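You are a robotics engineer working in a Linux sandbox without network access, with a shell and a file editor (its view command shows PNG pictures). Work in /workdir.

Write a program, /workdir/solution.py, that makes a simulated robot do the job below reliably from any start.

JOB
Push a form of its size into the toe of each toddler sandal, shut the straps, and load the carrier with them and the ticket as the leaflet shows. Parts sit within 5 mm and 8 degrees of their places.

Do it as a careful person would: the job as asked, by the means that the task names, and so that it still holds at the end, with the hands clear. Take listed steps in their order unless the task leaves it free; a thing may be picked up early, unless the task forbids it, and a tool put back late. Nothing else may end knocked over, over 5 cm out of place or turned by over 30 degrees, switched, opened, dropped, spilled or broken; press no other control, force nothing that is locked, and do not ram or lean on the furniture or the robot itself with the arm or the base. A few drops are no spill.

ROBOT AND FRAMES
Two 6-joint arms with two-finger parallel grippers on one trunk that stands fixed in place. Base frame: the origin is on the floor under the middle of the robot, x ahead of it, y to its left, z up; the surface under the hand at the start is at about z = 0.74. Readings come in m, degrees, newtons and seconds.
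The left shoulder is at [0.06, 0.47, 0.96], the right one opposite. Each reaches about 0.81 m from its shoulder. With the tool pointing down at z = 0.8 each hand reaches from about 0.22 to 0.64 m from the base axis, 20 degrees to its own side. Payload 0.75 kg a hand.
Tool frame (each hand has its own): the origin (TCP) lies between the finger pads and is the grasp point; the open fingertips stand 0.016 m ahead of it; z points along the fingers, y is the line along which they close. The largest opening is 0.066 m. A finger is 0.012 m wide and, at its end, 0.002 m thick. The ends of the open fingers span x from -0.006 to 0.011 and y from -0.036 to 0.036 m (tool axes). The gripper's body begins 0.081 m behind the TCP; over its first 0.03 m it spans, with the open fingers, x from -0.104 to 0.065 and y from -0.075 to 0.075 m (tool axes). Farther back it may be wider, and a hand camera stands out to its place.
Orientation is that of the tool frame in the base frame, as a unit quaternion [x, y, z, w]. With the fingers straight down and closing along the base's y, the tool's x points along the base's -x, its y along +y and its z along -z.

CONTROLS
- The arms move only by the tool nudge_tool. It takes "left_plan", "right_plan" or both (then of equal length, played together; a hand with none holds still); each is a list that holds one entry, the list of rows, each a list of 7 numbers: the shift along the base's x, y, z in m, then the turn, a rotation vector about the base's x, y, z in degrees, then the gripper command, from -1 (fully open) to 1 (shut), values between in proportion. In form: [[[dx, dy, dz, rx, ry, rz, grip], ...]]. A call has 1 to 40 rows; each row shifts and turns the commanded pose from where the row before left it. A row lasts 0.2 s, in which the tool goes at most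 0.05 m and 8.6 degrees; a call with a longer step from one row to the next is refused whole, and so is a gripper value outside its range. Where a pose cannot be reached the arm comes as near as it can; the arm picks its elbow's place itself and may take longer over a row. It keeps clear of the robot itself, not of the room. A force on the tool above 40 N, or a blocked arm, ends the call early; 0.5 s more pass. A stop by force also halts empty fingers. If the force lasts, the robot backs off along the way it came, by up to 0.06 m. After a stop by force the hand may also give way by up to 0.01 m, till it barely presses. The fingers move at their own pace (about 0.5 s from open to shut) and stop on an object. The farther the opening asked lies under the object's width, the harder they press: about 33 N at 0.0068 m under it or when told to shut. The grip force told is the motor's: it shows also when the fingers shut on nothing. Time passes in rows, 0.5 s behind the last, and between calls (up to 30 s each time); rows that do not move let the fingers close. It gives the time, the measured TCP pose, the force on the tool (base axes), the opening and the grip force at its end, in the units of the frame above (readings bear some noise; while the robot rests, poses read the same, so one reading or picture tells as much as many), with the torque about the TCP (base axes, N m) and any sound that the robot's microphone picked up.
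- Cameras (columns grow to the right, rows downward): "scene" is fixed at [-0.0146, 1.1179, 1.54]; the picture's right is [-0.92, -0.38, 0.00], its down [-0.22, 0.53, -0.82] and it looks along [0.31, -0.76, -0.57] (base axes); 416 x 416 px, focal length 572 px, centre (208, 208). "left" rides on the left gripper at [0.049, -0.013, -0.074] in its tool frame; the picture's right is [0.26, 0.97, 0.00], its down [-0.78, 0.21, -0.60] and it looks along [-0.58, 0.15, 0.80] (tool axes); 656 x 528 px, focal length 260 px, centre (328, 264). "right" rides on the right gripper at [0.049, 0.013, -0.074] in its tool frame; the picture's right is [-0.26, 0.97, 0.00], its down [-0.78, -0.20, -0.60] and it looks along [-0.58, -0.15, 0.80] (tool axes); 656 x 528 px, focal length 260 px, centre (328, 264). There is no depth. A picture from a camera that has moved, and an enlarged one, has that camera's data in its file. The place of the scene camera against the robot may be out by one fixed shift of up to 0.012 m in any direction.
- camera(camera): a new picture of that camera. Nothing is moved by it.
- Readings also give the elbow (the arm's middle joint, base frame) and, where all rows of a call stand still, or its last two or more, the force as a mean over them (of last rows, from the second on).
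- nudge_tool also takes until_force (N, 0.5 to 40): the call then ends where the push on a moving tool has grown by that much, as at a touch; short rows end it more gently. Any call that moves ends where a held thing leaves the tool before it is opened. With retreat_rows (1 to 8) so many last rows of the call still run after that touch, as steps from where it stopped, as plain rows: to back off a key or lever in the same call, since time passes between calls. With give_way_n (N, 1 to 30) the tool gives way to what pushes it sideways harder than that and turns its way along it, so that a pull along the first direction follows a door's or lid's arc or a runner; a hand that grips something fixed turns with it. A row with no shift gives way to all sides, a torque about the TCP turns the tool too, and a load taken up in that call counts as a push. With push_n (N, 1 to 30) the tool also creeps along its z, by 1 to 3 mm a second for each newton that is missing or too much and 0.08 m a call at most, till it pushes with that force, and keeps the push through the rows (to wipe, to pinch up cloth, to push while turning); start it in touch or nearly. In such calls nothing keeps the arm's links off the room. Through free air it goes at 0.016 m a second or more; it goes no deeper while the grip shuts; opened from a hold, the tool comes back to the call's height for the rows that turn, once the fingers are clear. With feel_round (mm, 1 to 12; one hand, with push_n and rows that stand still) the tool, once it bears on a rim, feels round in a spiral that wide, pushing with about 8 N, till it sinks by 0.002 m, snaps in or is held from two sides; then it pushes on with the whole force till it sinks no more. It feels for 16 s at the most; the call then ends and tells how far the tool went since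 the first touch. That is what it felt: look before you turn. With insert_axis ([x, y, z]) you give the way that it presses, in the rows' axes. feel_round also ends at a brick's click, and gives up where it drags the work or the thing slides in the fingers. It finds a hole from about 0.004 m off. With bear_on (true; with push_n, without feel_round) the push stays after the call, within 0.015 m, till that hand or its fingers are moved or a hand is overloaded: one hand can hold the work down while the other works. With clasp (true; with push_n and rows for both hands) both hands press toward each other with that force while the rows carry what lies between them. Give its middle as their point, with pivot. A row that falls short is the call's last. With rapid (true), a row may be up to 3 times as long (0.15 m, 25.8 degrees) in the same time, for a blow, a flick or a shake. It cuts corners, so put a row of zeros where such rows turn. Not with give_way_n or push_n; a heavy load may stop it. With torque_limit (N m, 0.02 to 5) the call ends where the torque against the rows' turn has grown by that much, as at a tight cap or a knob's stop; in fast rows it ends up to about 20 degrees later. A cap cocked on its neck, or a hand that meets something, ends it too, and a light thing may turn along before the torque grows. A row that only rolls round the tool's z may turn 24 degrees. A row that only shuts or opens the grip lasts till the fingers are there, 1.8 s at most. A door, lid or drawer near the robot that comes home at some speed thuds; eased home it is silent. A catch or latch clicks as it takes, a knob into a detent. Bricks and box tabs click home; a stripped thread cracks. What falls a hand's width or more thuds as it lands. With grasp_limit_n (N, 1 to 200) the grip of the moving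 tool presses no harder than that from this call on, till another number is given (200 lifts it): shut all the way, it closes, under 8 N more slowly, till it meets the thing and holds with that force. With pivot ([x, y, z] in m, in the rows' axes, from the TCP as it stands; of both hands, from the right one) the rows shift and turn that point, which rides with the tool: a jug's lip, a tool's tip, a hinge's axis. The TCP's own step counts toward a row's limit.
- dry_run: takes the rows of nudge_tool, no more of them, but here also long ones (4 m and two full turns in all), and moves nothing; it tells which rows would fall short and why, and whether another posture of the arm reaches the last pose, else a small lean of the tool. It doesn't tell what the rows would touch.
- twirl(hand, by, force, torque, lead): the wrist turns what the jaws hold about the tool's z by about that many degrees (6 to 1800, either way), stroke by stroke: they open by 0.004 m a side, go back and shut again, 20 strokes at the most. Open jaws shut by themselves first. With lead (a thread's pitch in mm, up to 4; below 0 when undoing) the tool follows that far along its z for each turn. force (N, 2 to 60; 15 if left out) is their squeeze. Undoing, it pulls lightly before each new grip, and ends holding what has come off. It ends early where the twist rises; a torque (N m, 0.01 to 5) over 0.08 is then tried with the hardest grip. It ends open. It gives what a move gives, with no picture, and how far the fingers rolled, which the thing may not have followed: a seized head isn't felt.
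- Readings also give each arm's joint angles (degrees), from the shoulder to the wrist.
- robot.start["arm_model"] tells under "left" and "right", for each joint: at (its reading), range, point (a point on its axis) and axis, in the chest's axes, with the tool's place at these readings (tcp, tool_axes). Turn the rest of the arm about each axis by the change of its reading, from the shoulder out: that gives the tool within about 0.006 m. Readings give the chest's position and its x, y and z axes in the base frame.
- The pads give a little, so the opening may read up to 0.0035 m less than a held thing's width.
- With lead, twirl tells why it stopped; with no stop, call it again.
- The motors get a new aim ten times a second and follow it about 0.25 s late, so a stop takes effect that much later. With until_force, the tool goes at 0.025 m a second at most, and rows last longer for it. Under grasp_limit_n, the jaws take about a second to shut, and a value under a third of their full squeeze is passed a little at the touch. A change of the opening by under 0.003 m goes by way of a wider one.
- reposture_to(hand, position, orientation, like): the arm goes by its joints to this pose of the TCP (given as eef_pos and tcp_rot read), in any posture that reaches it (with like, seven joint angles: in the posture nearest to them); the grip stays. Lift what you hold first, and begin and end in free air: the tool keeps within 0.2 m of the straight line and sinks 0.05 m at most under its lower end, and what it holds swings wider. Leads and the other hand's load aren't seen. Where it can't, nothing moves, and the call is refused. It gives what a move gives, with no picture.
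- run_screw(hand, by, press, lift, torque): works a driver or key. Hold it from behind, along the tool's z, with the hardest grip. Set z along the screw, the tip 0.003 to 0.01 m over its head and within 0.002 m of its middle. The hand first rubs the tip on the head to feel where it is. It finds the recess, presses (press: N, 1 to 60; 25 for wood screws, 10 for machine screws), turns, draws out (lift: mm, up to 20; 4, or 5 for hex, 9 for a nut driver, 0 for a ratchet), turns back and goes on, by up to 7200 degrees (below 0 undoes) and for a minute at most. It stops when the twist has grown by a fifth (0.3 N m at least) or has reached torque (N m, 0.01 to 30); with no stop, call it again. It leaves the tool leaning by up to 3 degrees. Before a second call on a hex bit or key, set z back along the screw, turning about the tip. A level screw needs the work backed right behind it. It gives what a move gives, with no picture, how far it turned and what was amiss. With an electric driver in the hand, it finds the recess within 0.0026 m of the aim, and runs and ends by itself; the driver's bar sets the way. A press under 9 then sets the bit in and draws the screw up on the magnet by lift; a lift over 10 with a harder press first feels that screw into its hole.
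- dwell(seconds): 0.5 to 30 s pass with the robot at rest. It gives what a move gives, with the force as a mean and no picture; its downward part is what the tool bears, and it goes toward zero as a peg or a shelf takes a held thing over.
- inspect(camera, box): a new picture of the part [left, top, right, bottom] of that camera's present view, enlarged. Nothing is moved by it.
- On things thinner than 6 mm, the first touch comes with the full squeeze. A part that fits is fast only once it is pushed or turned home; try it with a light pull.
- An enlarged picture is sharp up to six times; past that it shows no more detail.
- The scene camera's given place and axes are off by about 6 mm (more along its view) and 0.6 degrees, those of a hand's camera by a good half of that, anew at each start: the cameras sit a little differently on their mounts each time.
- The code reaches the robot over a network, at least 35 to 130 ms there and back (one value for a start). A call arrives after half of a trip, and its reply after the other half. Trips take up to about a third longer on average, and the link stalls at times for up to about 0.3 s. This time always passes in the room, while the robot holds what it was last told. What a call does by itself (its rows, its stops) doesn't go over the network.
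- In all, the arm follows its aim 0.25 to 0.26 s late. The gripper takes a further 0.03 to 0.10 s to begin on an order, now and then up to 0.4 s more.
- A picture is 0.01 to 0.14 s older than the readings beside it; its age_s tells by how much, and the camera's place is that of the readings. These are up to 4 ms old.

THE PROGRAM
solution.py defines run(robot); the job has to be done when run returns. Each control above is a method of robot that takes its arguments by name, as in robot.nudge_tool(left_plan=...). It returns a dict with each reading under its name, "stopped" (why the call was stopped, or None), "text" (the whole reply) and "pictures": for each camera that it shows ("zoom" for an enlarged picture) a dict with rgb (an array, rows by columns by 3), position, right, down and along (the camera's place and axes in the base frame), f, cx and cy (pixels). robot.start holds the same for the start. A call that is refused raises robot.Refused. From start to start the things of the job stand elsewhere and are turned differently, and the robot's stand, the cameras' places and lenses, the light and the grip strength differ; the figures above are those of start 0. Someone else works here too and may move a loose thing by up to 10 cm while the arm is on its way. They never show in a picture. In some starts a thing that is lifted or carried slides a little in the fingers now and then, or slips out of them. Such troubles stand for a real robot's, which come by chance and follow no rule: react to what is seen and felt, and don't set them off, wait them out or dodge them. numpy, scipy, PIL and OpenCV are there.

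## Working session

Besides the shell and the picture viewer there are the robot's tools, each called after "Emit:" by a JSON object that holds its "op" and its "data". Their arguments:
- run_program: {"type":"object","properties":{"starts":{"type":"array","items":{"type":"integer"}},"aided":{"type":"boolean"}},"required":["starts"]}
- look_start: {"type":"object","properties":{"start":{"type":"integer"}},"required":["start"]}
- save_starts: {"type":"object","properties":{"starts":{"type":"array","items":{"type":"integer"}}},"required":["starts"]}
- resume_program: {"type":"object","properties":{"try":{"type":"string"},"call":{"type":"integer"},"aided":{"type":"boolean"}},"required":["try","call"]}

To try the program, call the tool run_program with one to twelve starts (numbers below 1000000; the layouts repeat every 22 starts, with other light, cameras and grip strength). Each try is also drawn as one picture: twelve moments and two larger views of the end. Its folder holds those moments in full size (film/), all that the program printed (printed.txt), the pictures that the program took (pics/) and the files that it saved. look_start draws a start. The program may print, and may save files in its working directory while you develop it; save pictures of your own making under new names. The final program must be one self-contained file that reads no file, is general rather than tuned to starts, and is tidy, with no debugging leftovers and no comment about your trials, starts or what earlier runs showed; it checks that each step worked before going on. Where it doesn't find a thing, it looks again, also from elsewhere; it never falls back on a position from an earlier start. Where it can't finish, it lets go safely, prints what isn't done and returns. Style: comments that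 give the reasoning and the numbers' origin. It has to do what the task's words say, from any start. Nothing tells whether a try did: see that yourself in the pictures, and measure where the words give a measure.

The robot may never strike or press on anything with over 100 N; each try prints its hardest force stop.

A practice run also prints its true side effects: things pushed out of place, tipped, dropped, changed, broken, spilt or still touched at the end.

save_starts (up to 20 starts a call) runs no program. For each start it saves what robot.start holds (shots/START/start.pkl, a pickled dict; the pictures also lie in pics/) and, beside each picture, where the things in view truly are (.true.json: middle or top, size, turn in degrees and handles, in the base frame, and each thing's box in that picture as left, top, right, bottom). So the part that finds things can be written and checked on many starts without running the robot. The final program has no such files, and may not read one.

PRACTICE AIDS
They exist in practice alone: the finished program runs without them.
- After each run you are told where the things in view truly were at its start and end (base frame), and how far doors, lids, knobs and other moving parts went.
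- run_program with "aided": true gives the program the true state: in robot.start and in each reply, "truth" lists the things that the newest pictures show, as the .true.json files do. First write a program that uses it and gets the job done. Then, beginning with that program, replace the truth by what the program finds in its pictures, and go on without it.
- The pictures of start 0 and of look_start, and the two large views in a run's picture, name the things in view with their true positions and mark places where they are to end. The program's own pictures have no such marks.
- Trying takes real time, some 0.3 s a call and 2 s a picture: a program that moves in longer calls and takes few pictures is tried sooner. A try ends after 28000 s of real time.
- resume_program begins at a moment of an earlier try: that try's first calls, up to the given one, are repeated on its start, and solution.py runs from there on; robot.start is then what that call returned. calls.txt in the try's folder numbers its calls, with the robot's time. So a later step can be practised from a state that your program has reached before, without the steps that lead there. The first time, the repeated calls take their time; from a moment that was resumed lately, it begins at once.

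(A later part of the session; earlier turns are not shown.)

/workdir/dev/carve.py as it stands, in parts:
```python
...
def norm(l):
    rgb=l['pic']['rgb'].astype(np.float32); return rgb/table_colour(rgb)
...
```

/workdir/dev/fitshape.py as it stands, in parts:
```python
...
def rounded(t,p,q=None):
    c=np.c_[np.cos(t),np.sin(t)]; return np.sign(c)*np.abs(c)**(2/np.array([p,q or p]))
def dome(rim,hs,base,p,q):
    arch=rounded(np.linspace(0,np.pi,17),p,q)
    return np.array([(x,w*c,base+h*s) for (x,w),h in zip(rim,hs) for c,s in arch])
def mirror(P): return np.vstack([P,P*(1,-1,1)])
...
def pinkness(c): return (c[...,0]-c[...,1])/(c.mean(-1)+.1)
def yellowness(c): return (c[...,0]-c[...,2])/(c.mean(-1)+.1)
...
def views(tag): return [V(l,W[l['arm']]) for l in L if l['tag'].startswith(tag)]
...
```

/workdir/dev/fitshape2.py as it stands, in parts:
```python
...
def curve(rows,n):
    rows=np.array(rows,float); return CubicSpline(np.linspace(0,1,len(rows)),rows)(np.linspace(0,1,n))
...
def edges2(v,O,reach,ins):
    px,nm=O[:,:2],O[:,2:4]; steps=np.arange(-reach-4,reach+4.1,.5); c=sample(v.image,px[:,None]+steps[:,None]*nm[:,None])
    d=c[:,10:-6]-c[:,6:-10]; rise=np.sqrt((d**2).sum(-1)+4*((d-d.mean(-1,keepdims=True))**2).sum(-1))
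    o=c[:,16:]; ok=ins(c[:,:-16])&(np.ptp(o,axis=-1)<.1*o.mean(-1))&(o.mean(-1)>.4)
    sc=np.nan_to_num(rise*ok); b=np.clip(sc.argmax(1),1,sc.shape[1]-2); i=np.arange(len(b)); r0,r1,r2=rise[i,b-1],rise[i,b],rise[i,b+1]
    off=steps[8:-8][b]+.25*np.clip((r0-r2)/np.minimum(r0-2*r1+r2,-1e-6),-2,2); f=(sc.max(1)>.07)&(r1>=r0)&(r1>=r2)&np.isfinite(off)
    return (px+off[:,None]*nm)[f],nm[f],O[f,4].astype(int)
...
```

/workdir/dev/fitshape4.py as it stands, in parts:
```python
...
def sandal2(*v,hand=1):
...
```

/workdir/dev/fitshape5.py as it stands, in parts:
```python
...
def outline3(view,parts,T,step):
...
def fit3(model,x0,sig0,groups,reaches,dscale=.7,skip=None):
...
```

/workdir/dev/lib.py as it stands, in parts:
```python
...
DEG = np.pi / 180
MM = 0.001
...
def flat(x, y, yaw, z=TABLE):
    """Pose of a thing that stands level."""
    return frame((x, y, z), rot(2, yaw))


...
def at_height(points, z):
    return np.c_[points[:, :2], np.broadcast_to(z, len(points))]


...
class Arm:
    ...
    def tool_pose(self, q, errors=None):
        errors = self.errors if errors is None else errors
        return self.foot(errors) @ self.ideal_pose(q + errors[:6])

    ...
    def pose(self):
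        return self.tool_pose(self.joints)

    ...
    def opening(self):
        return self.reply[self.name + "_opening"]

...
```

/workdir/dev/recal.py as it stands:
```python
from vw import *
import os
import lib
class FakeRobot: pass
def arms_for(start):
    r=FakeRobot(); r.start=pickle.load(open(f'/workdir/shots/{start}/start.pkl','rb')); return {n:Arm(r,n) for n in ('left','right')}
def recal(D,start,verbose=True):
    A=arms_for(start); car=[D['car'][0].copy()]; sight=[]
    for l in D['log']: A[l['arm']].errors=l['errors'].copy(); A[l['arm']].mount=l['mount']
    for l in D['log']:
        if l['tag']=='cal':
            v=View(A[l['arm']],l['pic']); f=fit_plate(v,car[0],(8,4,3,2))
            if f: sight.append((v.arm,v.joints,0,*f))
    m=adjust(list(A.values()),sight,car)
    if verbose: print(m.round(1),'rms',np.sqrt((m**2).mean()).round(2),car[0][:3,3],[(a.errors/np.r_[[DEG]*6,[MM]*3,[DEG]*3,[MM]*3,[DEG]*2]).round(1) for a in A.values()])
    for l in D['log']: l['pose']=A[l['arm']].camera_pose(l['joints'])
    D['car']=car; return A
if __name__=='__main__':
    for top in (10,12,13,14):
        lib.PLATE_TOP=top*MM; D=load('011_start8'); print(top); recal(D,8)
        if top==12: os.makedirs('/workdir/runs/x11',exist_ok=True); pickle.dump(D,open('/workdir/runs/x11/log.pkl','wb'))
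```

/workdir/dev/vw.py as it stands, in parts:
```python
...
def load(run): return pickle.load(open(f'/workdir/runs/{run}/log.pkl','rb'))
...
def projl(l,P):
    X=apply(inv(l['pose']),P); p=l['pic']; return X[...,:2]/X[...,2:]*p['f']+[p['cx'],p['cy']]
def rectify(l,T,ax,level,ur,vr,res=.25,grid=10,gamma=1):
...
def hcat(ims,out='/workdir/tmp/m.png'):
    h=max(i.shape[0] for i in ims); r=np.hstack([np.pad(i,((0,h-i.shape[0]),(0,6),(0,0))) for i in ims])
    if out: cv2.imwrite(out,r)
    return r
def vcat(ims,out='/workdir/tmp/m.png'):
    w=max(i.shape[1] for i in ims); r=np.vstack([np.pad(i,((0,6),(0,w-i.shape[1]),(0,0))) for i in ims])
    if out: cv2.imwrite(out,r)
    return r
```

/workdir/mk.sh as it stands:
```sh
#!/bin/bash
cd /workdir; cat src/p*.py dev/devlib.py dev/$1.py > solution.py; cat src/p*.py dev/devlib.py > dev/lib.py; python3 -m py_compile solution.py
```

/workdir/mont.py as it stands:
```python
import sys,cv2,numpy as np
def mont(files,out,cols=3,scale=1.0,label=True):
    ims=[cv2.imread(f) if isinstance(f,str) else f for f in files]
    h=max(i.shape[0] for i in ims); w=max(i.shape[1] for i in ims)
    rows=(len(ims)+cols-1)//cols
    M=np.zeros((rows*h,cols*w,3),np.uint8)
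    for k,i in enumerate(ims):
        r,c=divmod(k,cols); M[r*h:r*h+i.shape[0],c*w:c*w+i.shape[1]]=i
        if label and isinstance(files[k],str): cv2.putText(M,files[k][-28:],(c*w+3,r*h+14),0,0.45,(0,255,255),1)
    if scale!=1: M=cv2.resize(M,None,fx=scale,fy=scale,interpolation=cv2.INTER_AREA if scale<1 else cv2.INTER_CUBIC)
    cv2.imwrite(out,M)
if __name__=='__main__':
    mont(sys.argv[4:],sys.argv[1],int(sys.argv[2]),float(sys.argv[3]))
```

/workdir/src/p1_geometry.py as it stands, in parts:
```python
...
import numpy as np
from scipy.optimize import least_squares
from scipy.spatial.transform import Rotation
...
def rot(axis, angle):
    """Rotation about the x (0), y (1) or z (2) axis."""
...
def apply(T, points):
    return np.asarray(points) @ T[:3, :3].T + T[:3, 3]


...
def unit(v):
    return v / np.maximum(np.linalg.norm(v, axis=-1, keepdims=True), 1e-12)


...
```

View /workdir/tmp/m.png

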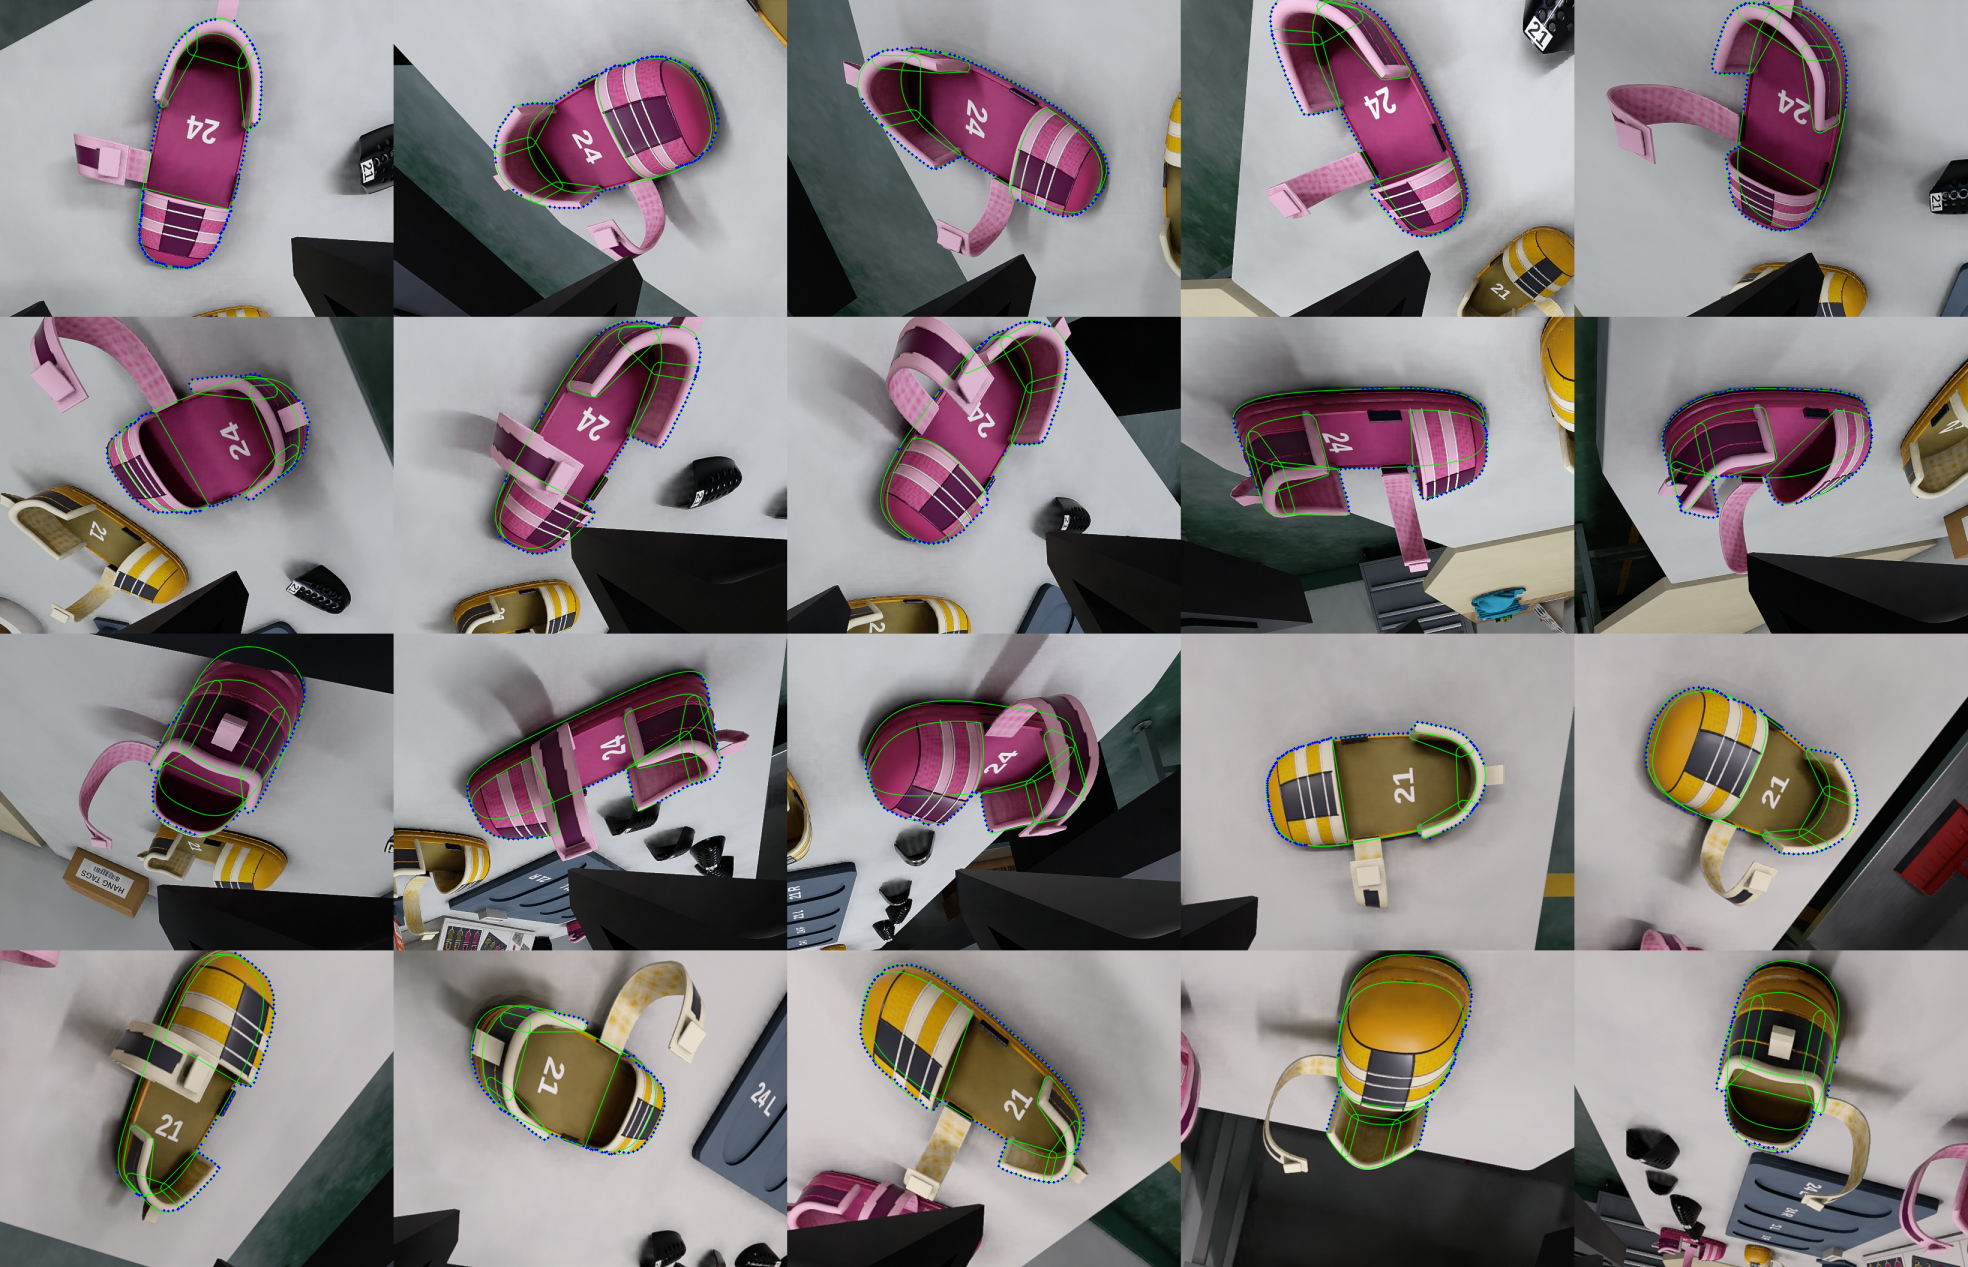

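```bash
cd /workdir/dev && cat > t2.py <<'E'
from fitshape5 import *
x=[81.662, 35.9, 2.816, 2.841, 4.418, 2.162, 0.058, 14.373, 1.387, 0, 3.396, 3.567, 2.032, 0.559, 24.864, 50.135, 0.077, 0.846, 0.992, -35.226, 32.87, 46.828, -57.395, 27.262, 45.015, -69.437, 18.282, 47.62, -76.299, 52.409, 0.0]
M=sandal2(*x); T=flat(.3646,-.3593,-12.59*DEG); P=np.vstack(M)
a=np.full((500,900,3),40,np.uint8); b=np.full((350,900,3),40,np.uint8)
for v in views('pinkL'):
    O=outline3(v,M,T,5); e,nn,k=edges2(v,np.c_[O[:,:4],np.arange(len(O))],10,lambda c:pinkness(c)>.07)
    s=np.linalg.norm(v.pose[:3,3]-T[:3,3])/v.focal*1e3; r=s*((e-O[k,:2])*nn).sum(1); X=(P[O[k,4].astype(int)]*(1-O[k,6:])+P[O[k,5].astype(int)]*O[k,6:])*1e3
    for p,q in zip(X,r):
        c=(int(255-np.clip(q/2,0,1)*255),int(255-min(abs(q)/2,1)*255),int(255-np.clip(-q/2,0,1)*255))
        cv2.circle(a,(int(450+5*p[0]),int(250-5*p[1])),2,c,-1); cv2.circle(b,(int(450+5*p[0]),int(330-5*p[2])),2,c,-1)
D=load('x11'); l=[l for l in D['log'] if l['tag']=='pocket 180 80'][0]
c=rectify(l,D['car'][0],(0,1),12,(-110,110),(-215,-10),.25,10,.7)
l=[l for l in D['log'] if l['tag']=='pinkL -12 89'][0]
d=rectify(l,T,(0,1),14,(-110,110),(-60,60),.25,10)
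hcat([vcat([a,b,d],None),c])
E
python3 t2.py
```

```text
(no output)
```

View /workdir/tmp/m.png

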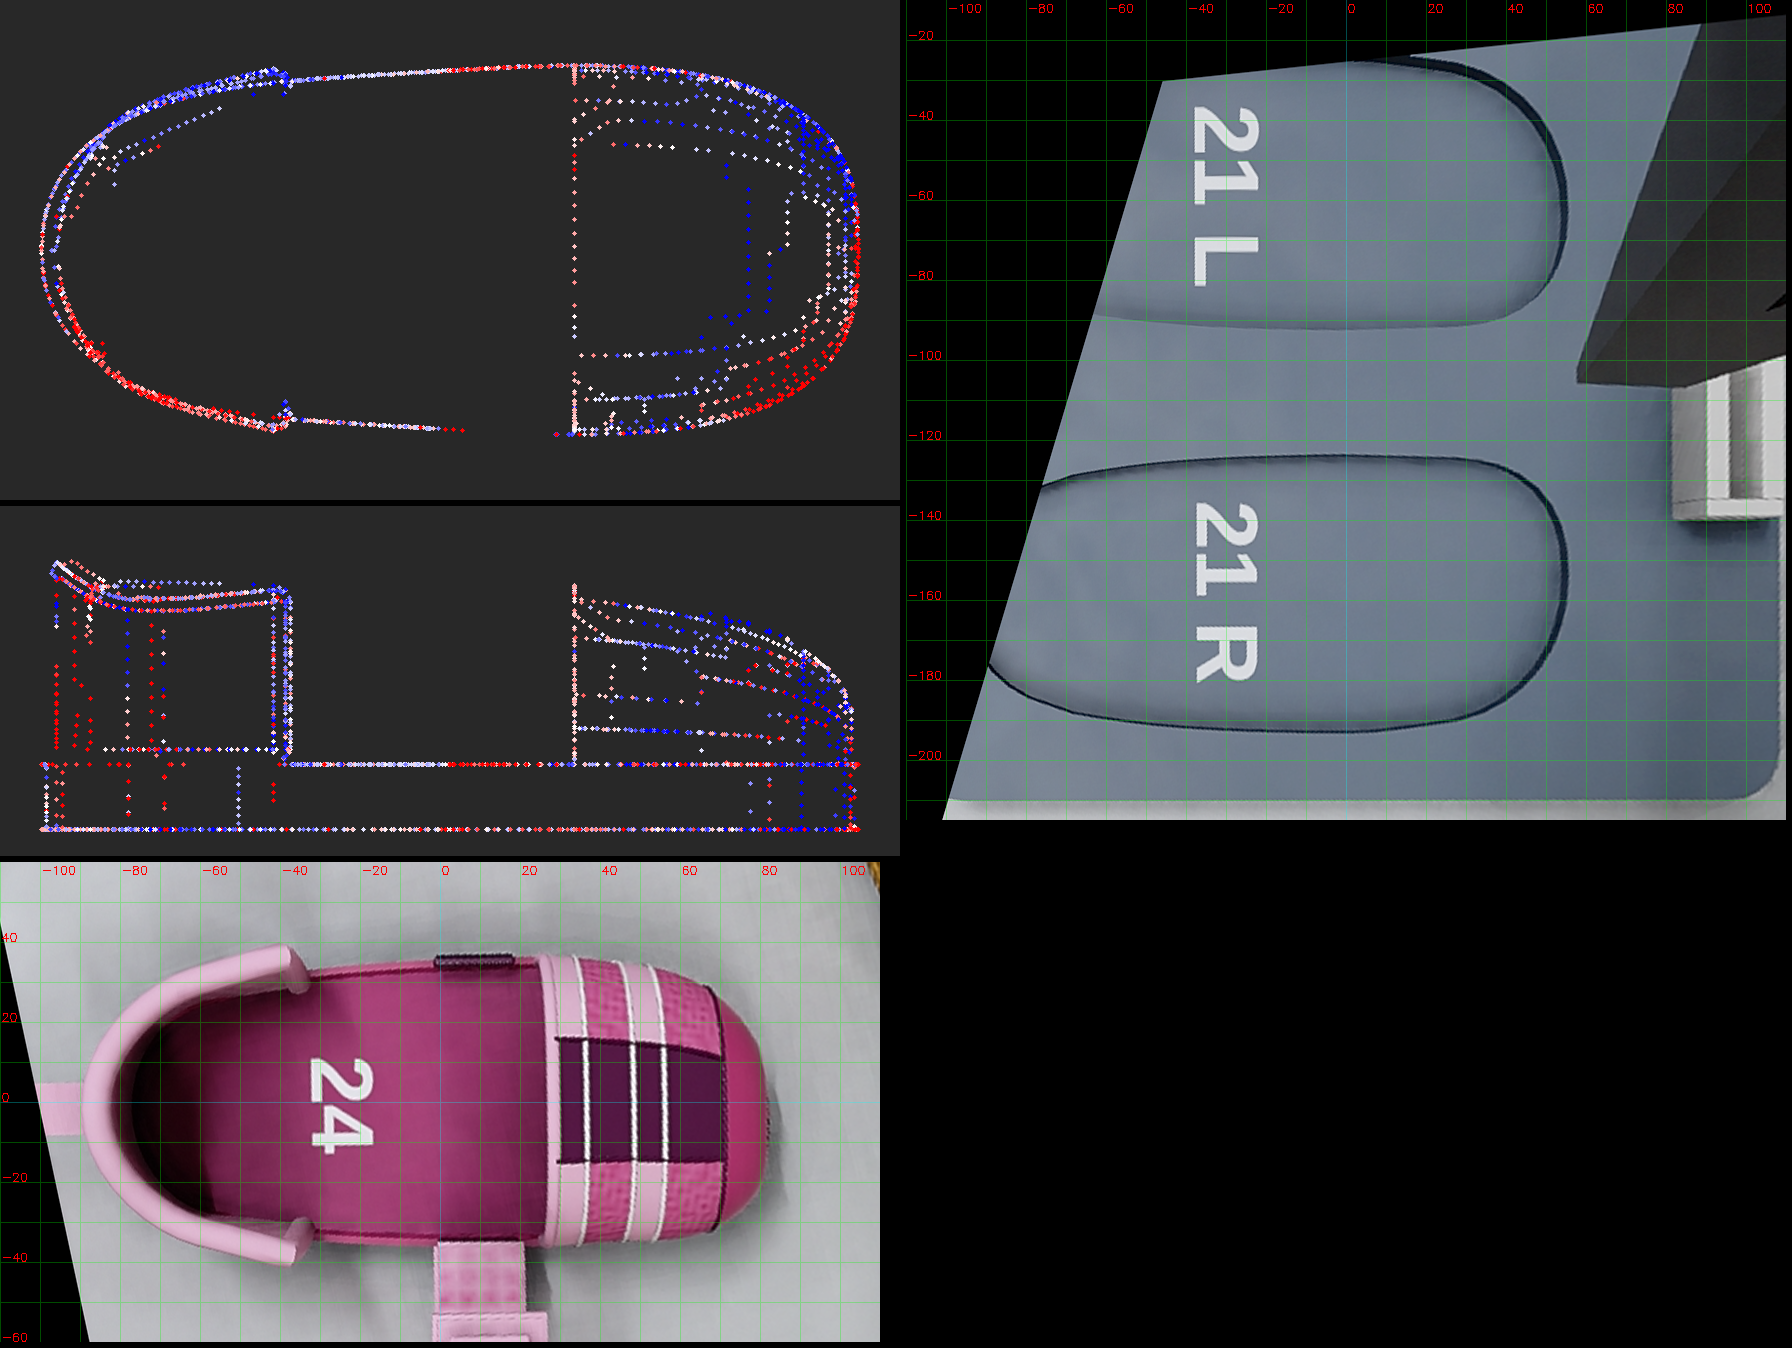

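```bash
cd /workdir/dev && cat > fitshape6.py <<'E'
from fitshape5 import *
def sandal3(*v,hand=1):
    v=np.array(v); a,b,pt,qt,ph,qh,k,zs,zb,bend,rad,pa,qa,inset,xt,ht,st,r,lean=v[:19]; C=v[19:30]; dz,xc,nb,k2,xb=v[30:]
    t=np.linspace(0,np.pi,41); P=np.r_[rounded(t[:20],pt,qt),rounded(t[20:],ph,qh)]; x=xc+(a*np.sign(P[:,0])-xc)*np.abs(P[:,0]); S=np.c_[x,b*P[:,1]]
    sole=mirror(np.vstack([at_height(S,zb),at_height(S,zs)]))
    half=np.r_[C[:9],C[9],0,C[10]].reshape(4,3); col=curve(np.r_[half,half[-2::-1]*(1,-1,1)],19)
    foot=np.c_[col[:,0]+k2*(col[:,0]+36)/40,col[:,1]*lean,np.full(19,zs+3)]
    heel=[(np.r_[col[i:i+7],foot[i:i+7]][:,None]+rad*BALL).reshape(-1,3) for i in (0,6,12)]
    P=rounded(np.linspace(0,np.pi/2,17),pt,qt); x=xt+(a-inset-xt)*P[:,0]; T=np.c_[x,(b-inset)*P[:,1]]
    toe=dome(T,(ht-zs-st*(x-xt))*(P[:,1]+1e-9)**r,zs,pa,qa)
    out=[sole,toe,*heel]
    return [(Q+np.c_[0*Q[:,0],hand*bend*np.clip((Q[:,0]-xb)/(a-xb),0,9)**nb,0*Q[:,0]+dz])*MM for Q in out]
if __name__=='__main__':
    g=[(views('pinkL'),(364.6,-359.5,-12.3),1,lambda c:pinkness(c)>.07,1),(views('yellowR'),(406.7,390.9,-83.9),.9,lambda c:yellowness(c)>.07,-1)]
    if sys.argv[1]=='p': g=g[:1]
    if sys.argv[1]=='y': g=g[1:]
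    x0=np.array([81.5,36.5,2.6,2.6,3.2,2.5,0,14,1,-5,3.5,2.8,2.8,.6,24,51,.2,.6,.95, -36,32,47,-57,27.5,45,-70,18,48,-77,53,0,20,2,0,25])
    sg=np.array([3,3,.3,.3,.5,.5,.001,2,.5,3,.5,.3,.3,1,3,3,.1,.1,.05]+[3]*11+[.001,5,.5,2,10])
    x,ims=fit3(sandal3,x0,sg,g,(14,12,8,8,6,6,5))
    mont(ims,'../tmp/m.png',5,.6)
E
export OMP_NUM_THREADS=1;  python3 fitshape6.py y & python3 fitshape6.py p; wait; python3 fitshape6.py b
```

```text
14 843 [0.67 1.62 3.85]
12 856 [0.63 1.45 3.24]
8 845 [0.6  1.36 2.67]
8 845 [0.57 1.32 2.8 ]
6 808 [0.46 1.09 2.11]
6 799 [0.44 0.98 2.02]
5 788 [0.4  0.93 1.89]
[81.012, 36.815, 3.213, 2.92, 2.41, 2.833, -0.0, 12.622, 2.948, -4.873, 3.562, 4.202, 2.251, 1.14, 23.883, 48.254, 0.173, 0.691, 0.975, -35.469, 32.623, 46.441, -57.706, 26.387, 45.222, -70.285, 16.894, 47.7, -74.862, 53.911, 0.0, 12.393, 3.31, 4.736, 25.006]
[[406.7153 390.3953 -83.7523  90.    ]]
[[-0.1 -0.4  0.5  0.7  0.3 -0.9  0. ]
 [ 0.2  0.4  0.8  1.2 -0.  -0.7  0. ]]
14 1477 [0.47 1.16 2.8 ]
12 1476 [0.42 1.1  2.33]
8 1463 [0.41 1.08 2.23]
8 1475 [0.43 1.09 2.16]
6 1458 [0.41 1.02 1.95]
6 1447 [0.41 1.01 1.93]
5 1442 [0.4  0.99 1.87]
[81.44, 36.12, 3.21, 2.696, 2.743, 2.829, 0.0, 13.627, 0.535, -4.871, 3.003, 3.656, 2.194, 0.629, 23.551, 50.325, 0.196, 0.681, 0.979, -35.487, 33.416, 46.038, -58.123, 27.336, 45.284, -70.37, 17.872, 48.149, -75.693, 54.659, -0.0, 19.939, 2.338, 4.594, 19.572]
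[[ 364.9304 -359.6441  -11.7095  100.    ]]
[[ 0.  -0.  -0.3 -0.1  0.1 -0.5  0.   0.2 -0.2 -0.1  0.3 -0.5 -0. ]
 [ 0.1 -0.4 -0.  -0.1 -0.1  0.5  0.4 -0.1 -0.1  0.1 -0.3  0.6 -0.1]]
14 2285 [0.54 1.28 3.61]
12 2304 [0.5  1.21 3.33]
8 2249 [0.45 1.12 2.45]
8 2258 [0.43 1.1  2.38]
6 2212 [0.42 1.03 2.1 ]
6 2208 [0.42 1.03 2.01]
5 2179 [0.4  0.98 1.84]
[81.302, 36.298, 3.179, 2.761, 2.582, 2.938, -0.0, 13.687, 0.87, -4.659, 3.012, 3.677, 2.105, 0.676, 23.719, 50.483, 0.183, 0.771, 0.982, -35.484, 33.393, 46.388, -58.475, 27.152, 45.343, -70.62, 17.756, 48.136, -75.665, 54.588, -0.0, 19.409, 2.431, 4.434, 14.745]
[[ 364.9263 -359.6008  -11.7263  100.    ]
 [ 406.5311  390.5323  -84.1603   89.4867]]
[[-0.   0.  -0.1 -0.   0.2 -0.5 -0.1  0.1 -0.3 -0.3  0.5 -0.6  0.  -0.3 -0.1  1.   1.2 -0.  -1.3  0. ]
 [ 0.1 -0.4 -0.  -0.1 -0.1  0.4  0.4 -0.2 -0.4 -0.1 -0.7  0.5 -0.2 -0.1  0.1  0.5  1.5  0.1  1.2  0.3]]
```

```bash
cd /workdir/dev && cat > t2.py <<'E'
from fitshape6 import *
x=[81.44, 36.12, 3.21, 2.696, 2.743, 2.829, 0.0, 13.627, 0.535, -4.871, 3.003, 3.656, 2.194, 0.629, 23.551, 50.325, 0.196, 0.681, 0.979, -35.487, 33.416, 46.038, -58.123, 27.336, 45.284, -70.37, 17.872, 48.149, -75.693, 54.659, -0.0, 19.939, 2.338, 4.594, 19.572]
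M=sandal3(*x); T=flat(.36493,-.35964,-11.71*DEG); P=np.vstack(M)
a=np.full((500,900,3),40,np.uint8); b=np.full((350,900,3),40,np.uint8); ims=[]
for v in views('pinkL'):
    O=outline3(v,M,T,5); e,nn,k=edges2(v,np.c_[O[:,:4],np.arange(len(O))],10,lambda c:pinkness(c)>.07)
    s=np.linalg.norm(v.pose[:3,3]-T[:3,3])/v.focal*1e3; r=s*((e-O[k,:2])*nn).sum(1); X=(P[O[k,4].astype(int)]*(1-O[k,6:])+P[O[k,5].astype(int)]*O[k,6:])*1e3
    im=v.l['pic']['rgb'][...,::-1].copy(); im=cv2.resize(im,None,fx=1.5,fy=1.5,interpolation=cv2.INTER_CUBIC)
    for p,q,ee,oo in zip(X,r,e,O[k,:2]):
        c=(int(255-np.clip(q/2,0,1)*255),int(255-min(abs(q)/2,1)*255),int(255-np.clip(-q/2,0,1)*255))
        cv2.circle(a,(int(450+5*p[0]),int(250-5*p[1])),2,c,-1); cv2.circle(b,(int(450+5*p[0]),int(330-5*p[2])),2,c,-1)
        cv2.circle(im,tuple((ee*1.5).astype(int)),1,(255,0,0),-1); cv2.circle(im,tuple((oo*1.5).astype(int)),1,(0,255,0),-1)
    ims.append(im)
vcat([hcat([vcat([a,b],None),ims[1]],None),hcat([ims[2],ims[8]],None)])
E
python3 t2.py
```

```text
(no output)
```

View /workdir/tmp/m.png

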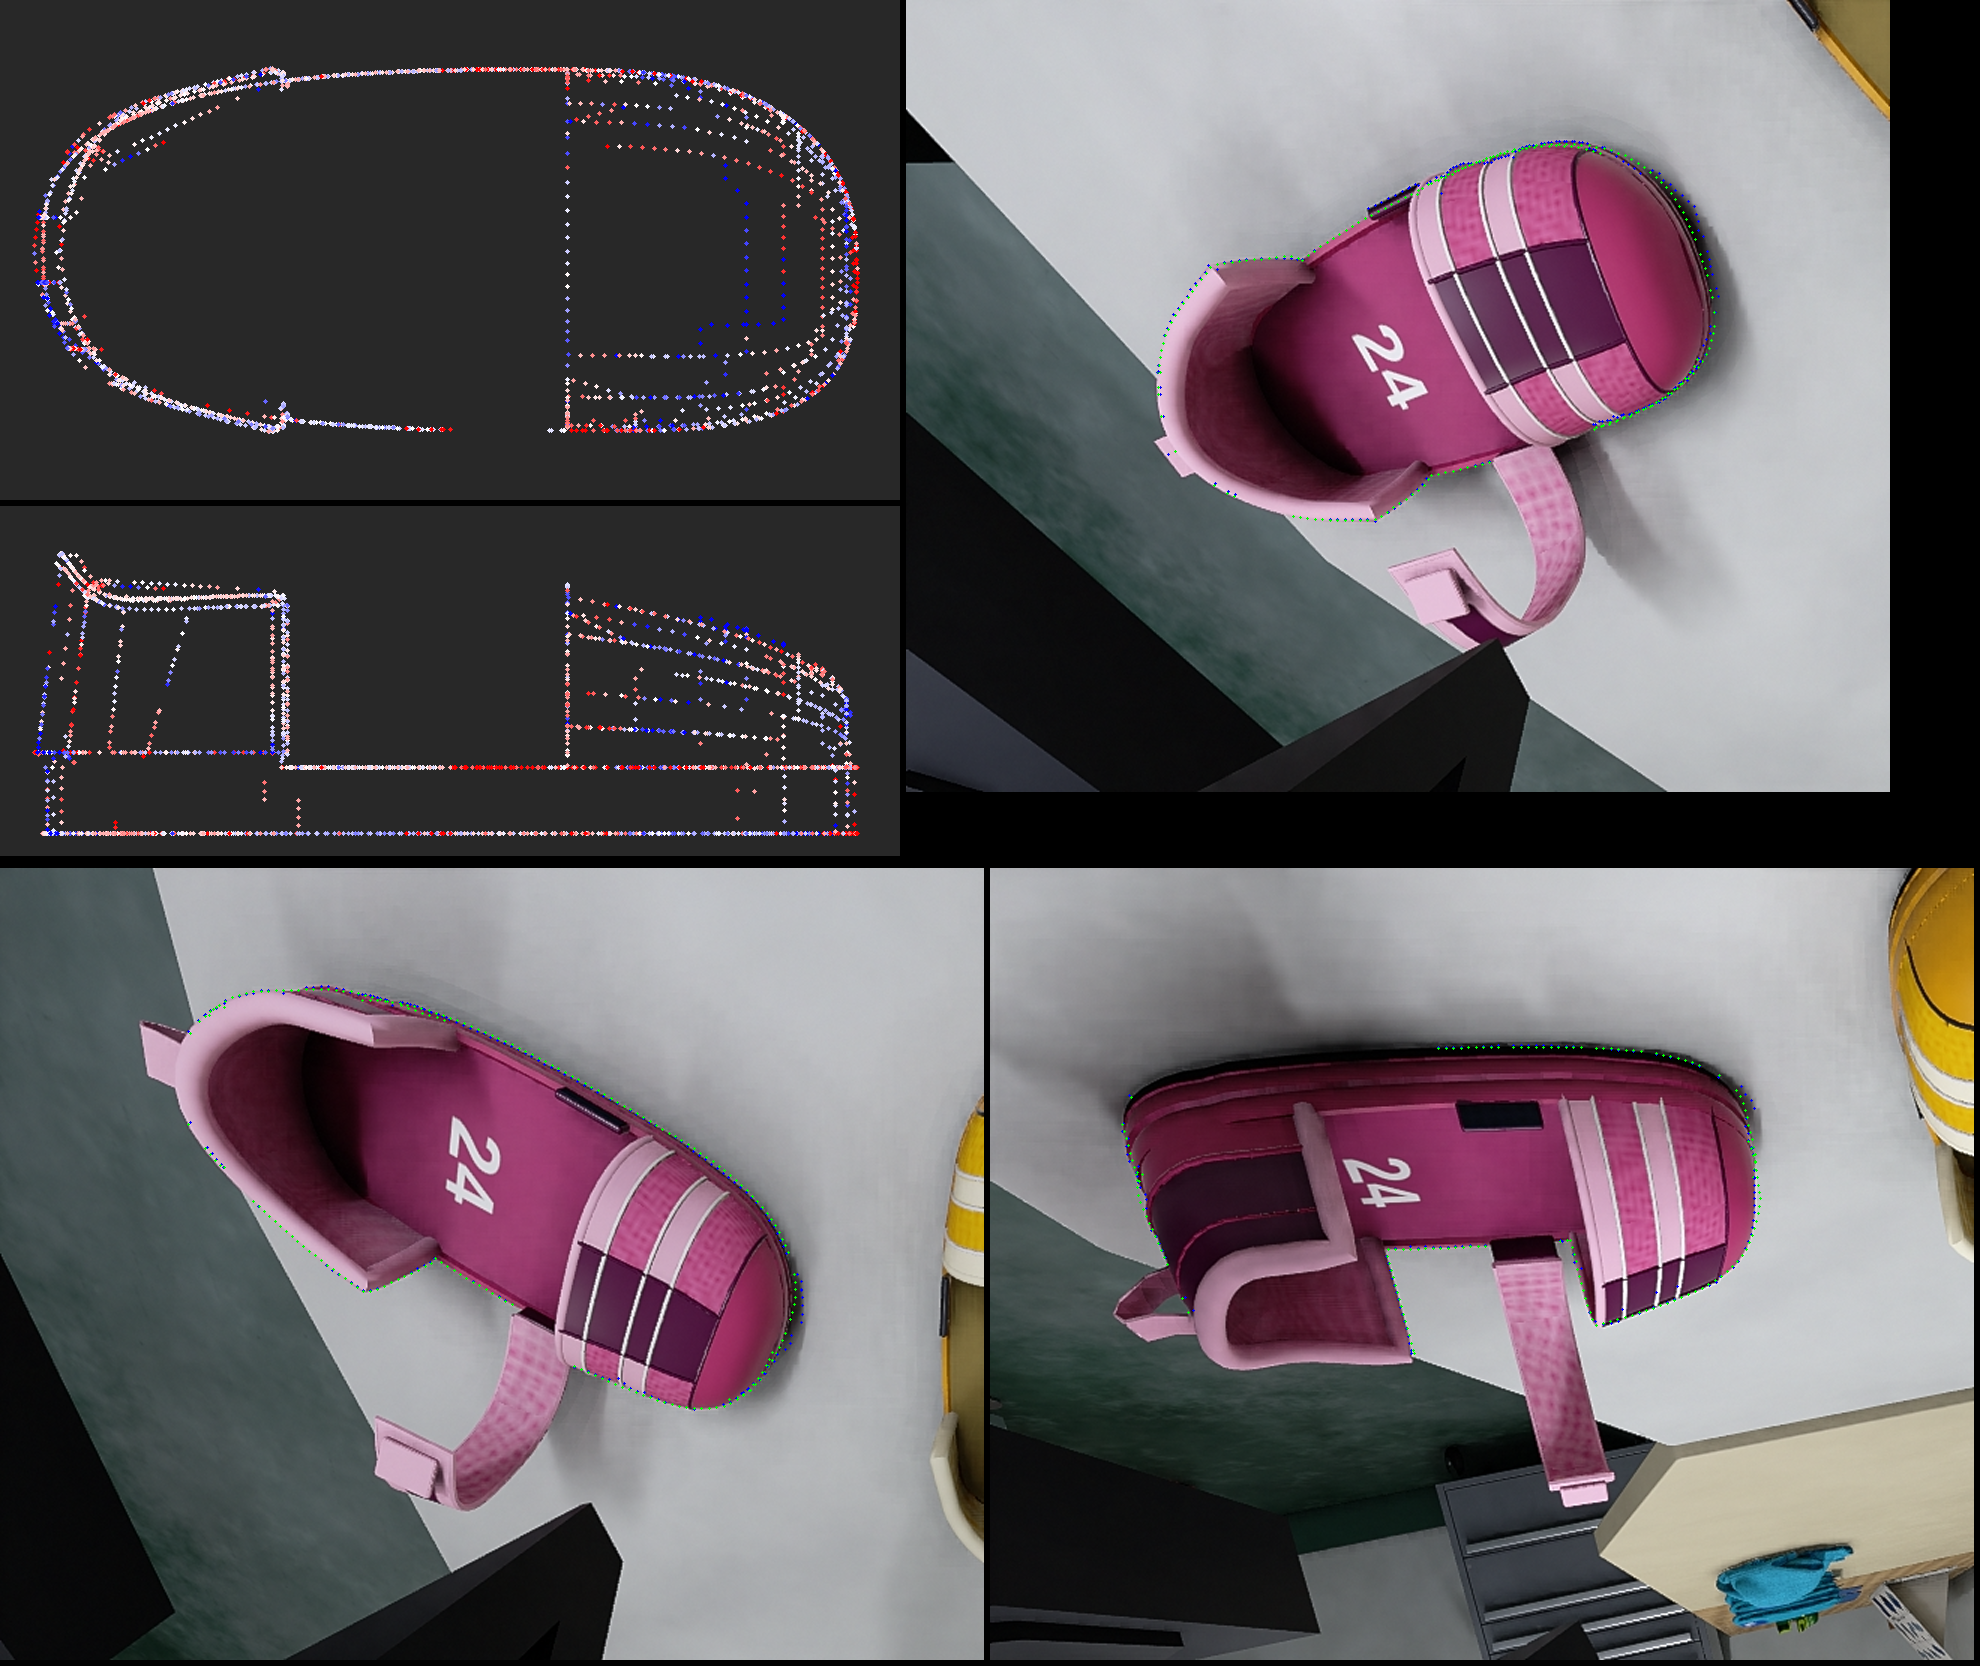

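```bash
cd /workdir && cat > src/p4_shapes.py <<'E'


# ---------------------------------------------------------------- shapes

# Things are modelled as unions of convex parts. The numbers (mm) were fitted to outlines in
# calibrated close-ups of size 24; size 21 is the same shape, scaled by the ratio of the lengths.
SCALE = {24: 1.0, 21: 0.895}
FOOTBED = 12.5
BALL = unit(np.array([p for p in itertools.product((-1.0, 0.0, 1.0), repeat=3) if any(p)]))


def rounded(first, last, count, *fullness):
    """An arc of the unit circle, squared off the more the farther `fullness` is above 2."""
    angles = np.linspace(first, last, count) * DEG
    arc = np.c_[np.cos(angles), np.sin(angles)]
    return np.sign(arc) * np.abs(arc) ** (2 / np.array(fullness))


def mirrored(points):
    return np.vstack([points, points[::-1] * (1, -1, 1)])


def dome(rim, heights, arch, base):
    """Copies of an arch, stood on the points (x, half width) of a rim."""
    return np.array([(x, width * y, base + height * z) for (x, width), height in zip(rim, heights) for y, z in arch])


def box(x, y, z):
    return np.array(list(itertools.product(x, y, z)), float)


# The padded edge of the heel wall, from its front end to the middle of the back.
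COLLAR = CubicSpline(range(-3, 4), [(-35.5, 33.4, 46.2), (-58.3, 27.2, 45.3), (-70.5, 17.8, 48.1), (-75.7, 0, 54.6),
                                    (-70.5, -17.8, 48.1), (-58.3, -27.2, 45.3), (-35.5, -33.4, 46.2)])
VAMP_EDGE = 23.6


def sandal_parts(size, foot):
    """Sole, toe cap and three pieces of the heel wall. x points to the toe; foot is 1 for left and -1 for right."""
    rim = np.r_[rounded(0, 90, 15, 3.2, 2.7) * (61.5, 36.2), rounded(95, 180, 15, 2.7, 2.85) * (101.3, 36.2)] + (19.9, 0)
    sole = mirrored(np.vstack([at_height(rim, 0.6), at_height(rim, 13.6)]))
    cap = rounded(0, 90, 12, 3.2, 2.7)
    heights = (36.8 - 11.2 * cap[:, 0]) * cap[:, 1] ** 0.7
    toe = dome(cap * (57.2, 35.5) + (VAMP_EDGE, 0), heights, rounded(0, 180, 13, 3.65, 2.2), 13.6)
    top = COLLAR(np.linspace(-3, 3, 13))
    bottom = at_height(top * (1.113, 0.98, 1) + (4.1, 0, 0), 16.6)
    heel = [(np.r_[top[k:k + 5], bottom[k:k + 5]][:, None] + 3 * BALL).reshape(-1, 3) for k in (0, 4, 8)]
    for part in sole, toe:      # the toe is drawn toward the inner side
        part[:, 1] -= foot * 4.8 * np.clip((part[:, 0] - 19) / 62.4, 0, 1) ** 2.35
    return [part * SCALE[size] * MM for part in (sole, toe, *heel)]


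# The strap is a stiff band on a hinge at the sandal's inner side; its line is given across the sandal, as it stands open.
HINGE, STRAP_OPEN, STRAP_EDGES = np.array([36.0, 21.0]), 95 * DEG, (-2.0, 19.5)
STRAP_LINE = np.array([(36, 21), (52, 21), (68, 27), (79, 42), (82, 58), (77, 75), (62, 88), (45, 89)])


def strap_points(size, foot, angle, line=STRAP_LINE):
    """Points of the strap's middle line, with the strap open by this angle."""
    across = (line - HINGE) @ rot(2, STRAP_OPEN - angle)[:2, :2].T + HINGE
    return np.c_[np.full(len(line), np.mean(STRAP_EDGES)), across * (-foot, 1)] * SCALE[size] * MM


def strap_parts(size, foot, angle):
    line = strap_points(size, foot, angle)
    edges = box(np.subtract(STRAP_EDGES, np.mean(STRAP_EDGES)) * SCALE[size], (-1, 1), (-1, 1)) * MM
    return [(line[k:k + 2, None] + edges).reshape(-1, 3) for k in range(len(line) - 1)]


FORM_HALF_LENGTH, FORM_HEIGHT = 37.5, 34.5


def form_parts(size):
    """A form is one shell: x points to its nose, and its open rear leans back to the lip."""
    nose = rounded(0, 90, 12, 2.2)
    arch = np.array([(1, 0), (0.61, 0.65), (0.48, 0.85), (0.31, 0.96), (0, 1)])
    arch = np.r_[arch, arch[-2::-1] * (-1, 1)]
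    front = dome(nose * (43.5, 25.6) - (6, 0), (29.4 - 6.6 * nose[:, 0]) * nose[:, 1] ** 0.62, arch, 0)
    rear = np.c_[-20.4 - 17.1 * arch[:, 1], arch * (25.6, FORM_HEIGHT)]
    return [np.vstack([front, rear]) * SCALE[size] * MM]


# A finger's cross-section (mm, tool axes) by the height above the TCP, measured in side views:
# height, least x, greatest x, inner face and outer face from half the opening.
FINGER = np.array([(-16, -4, 8, 0, 2), (0, -10, 11, 1.4, 8.5), (20, -19, 16, 3, 19.5), (30, -23, 19, 4, 25),
                   (45, -30, 27, 5, 27), (70, -30, 27, 5, 27)], float)


def finger_parts(opening):
    points = np.vstack([box((x0, x1), (inner, outer), [-h]) for h, x0, x1, inner, outer in FINGER]) * MM
    return [(points + (0, opening / 2, 0)) * (1, side, 1) for side in (1, -1)]
E
sed -i 's/^from scipy.optimize import least_squares/from scipy.interpolate import CubicSpline\nfrom scipy.optimize import least_squares/' src/p1_geometry.py; ./mk.sh e4; cat > dev/t3.py <<'E'
from vw import *
D=load('x11'); L=D['log']
def ov(im,l,T,parts,c=(0,255,0)):
    for P in parts: cv2.polylines(im,[(cv2.convexHull(projl(l,apply(T,P)).astype(np.float32))*16-8).astype(np.int32)],True,c,1,cv2.LINE_AA,4)
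from recal import *
A=recal(D,8,False); ims=[]
for l in L:
    im=l['pic']['rgb'][...,::-1].copy()
    if l['tag'] in('pinkL -12.0 55','pinkL 168.0 25','pinkL 78.0 25','pinkL 168.0 55'):
        T=flat(.36493,-.35964,-11.71*DEG); ov(im,l,T,sandal_parts(24,1)+strap_parts(24,1,STRAP_OPEN)); ov(im,l,T,strap_parts(24,1,0),(255,255,0)); ims.append(im)
    if l['tag'] in('yellowR -84.0 25','yellowR 96.0 25'):
        T=flat(.4065,.3905,-84.1*DEG); ov(im,l,T,sandal_parts(21,-1)+strap_parts(21,-1,STRAP_OPEN)); ims.append(im)
    if l['tag']=='small 201.0 55': ov(im,l,flat(.3576,-.2043,111*DEG),form_parts(21)); ims.append(im)
for l in L[0],[l for l in L if l['arm']=='right'][1]:
    im=(255*(l['pic']['rgb'][...,::-1]/255)**.6).astype(np.uint8); a=A[l['arm']]; T=a.tool_pose(l['joints']); F=finger_parts(l['opening']); F=[f[:20] for f in F]; ov(im,l,T,F)
    for p in projl(l,apply(T,np.vstack(F))): cv2.circle(im,tuple(p.astype(int).tolist()),2,(0,0,255),-1)
    ims.append(im)
mont(ims,'../tmp/m.png',3,1)
E
cd dev; python3 t3.py
```

```text
(no output)
```

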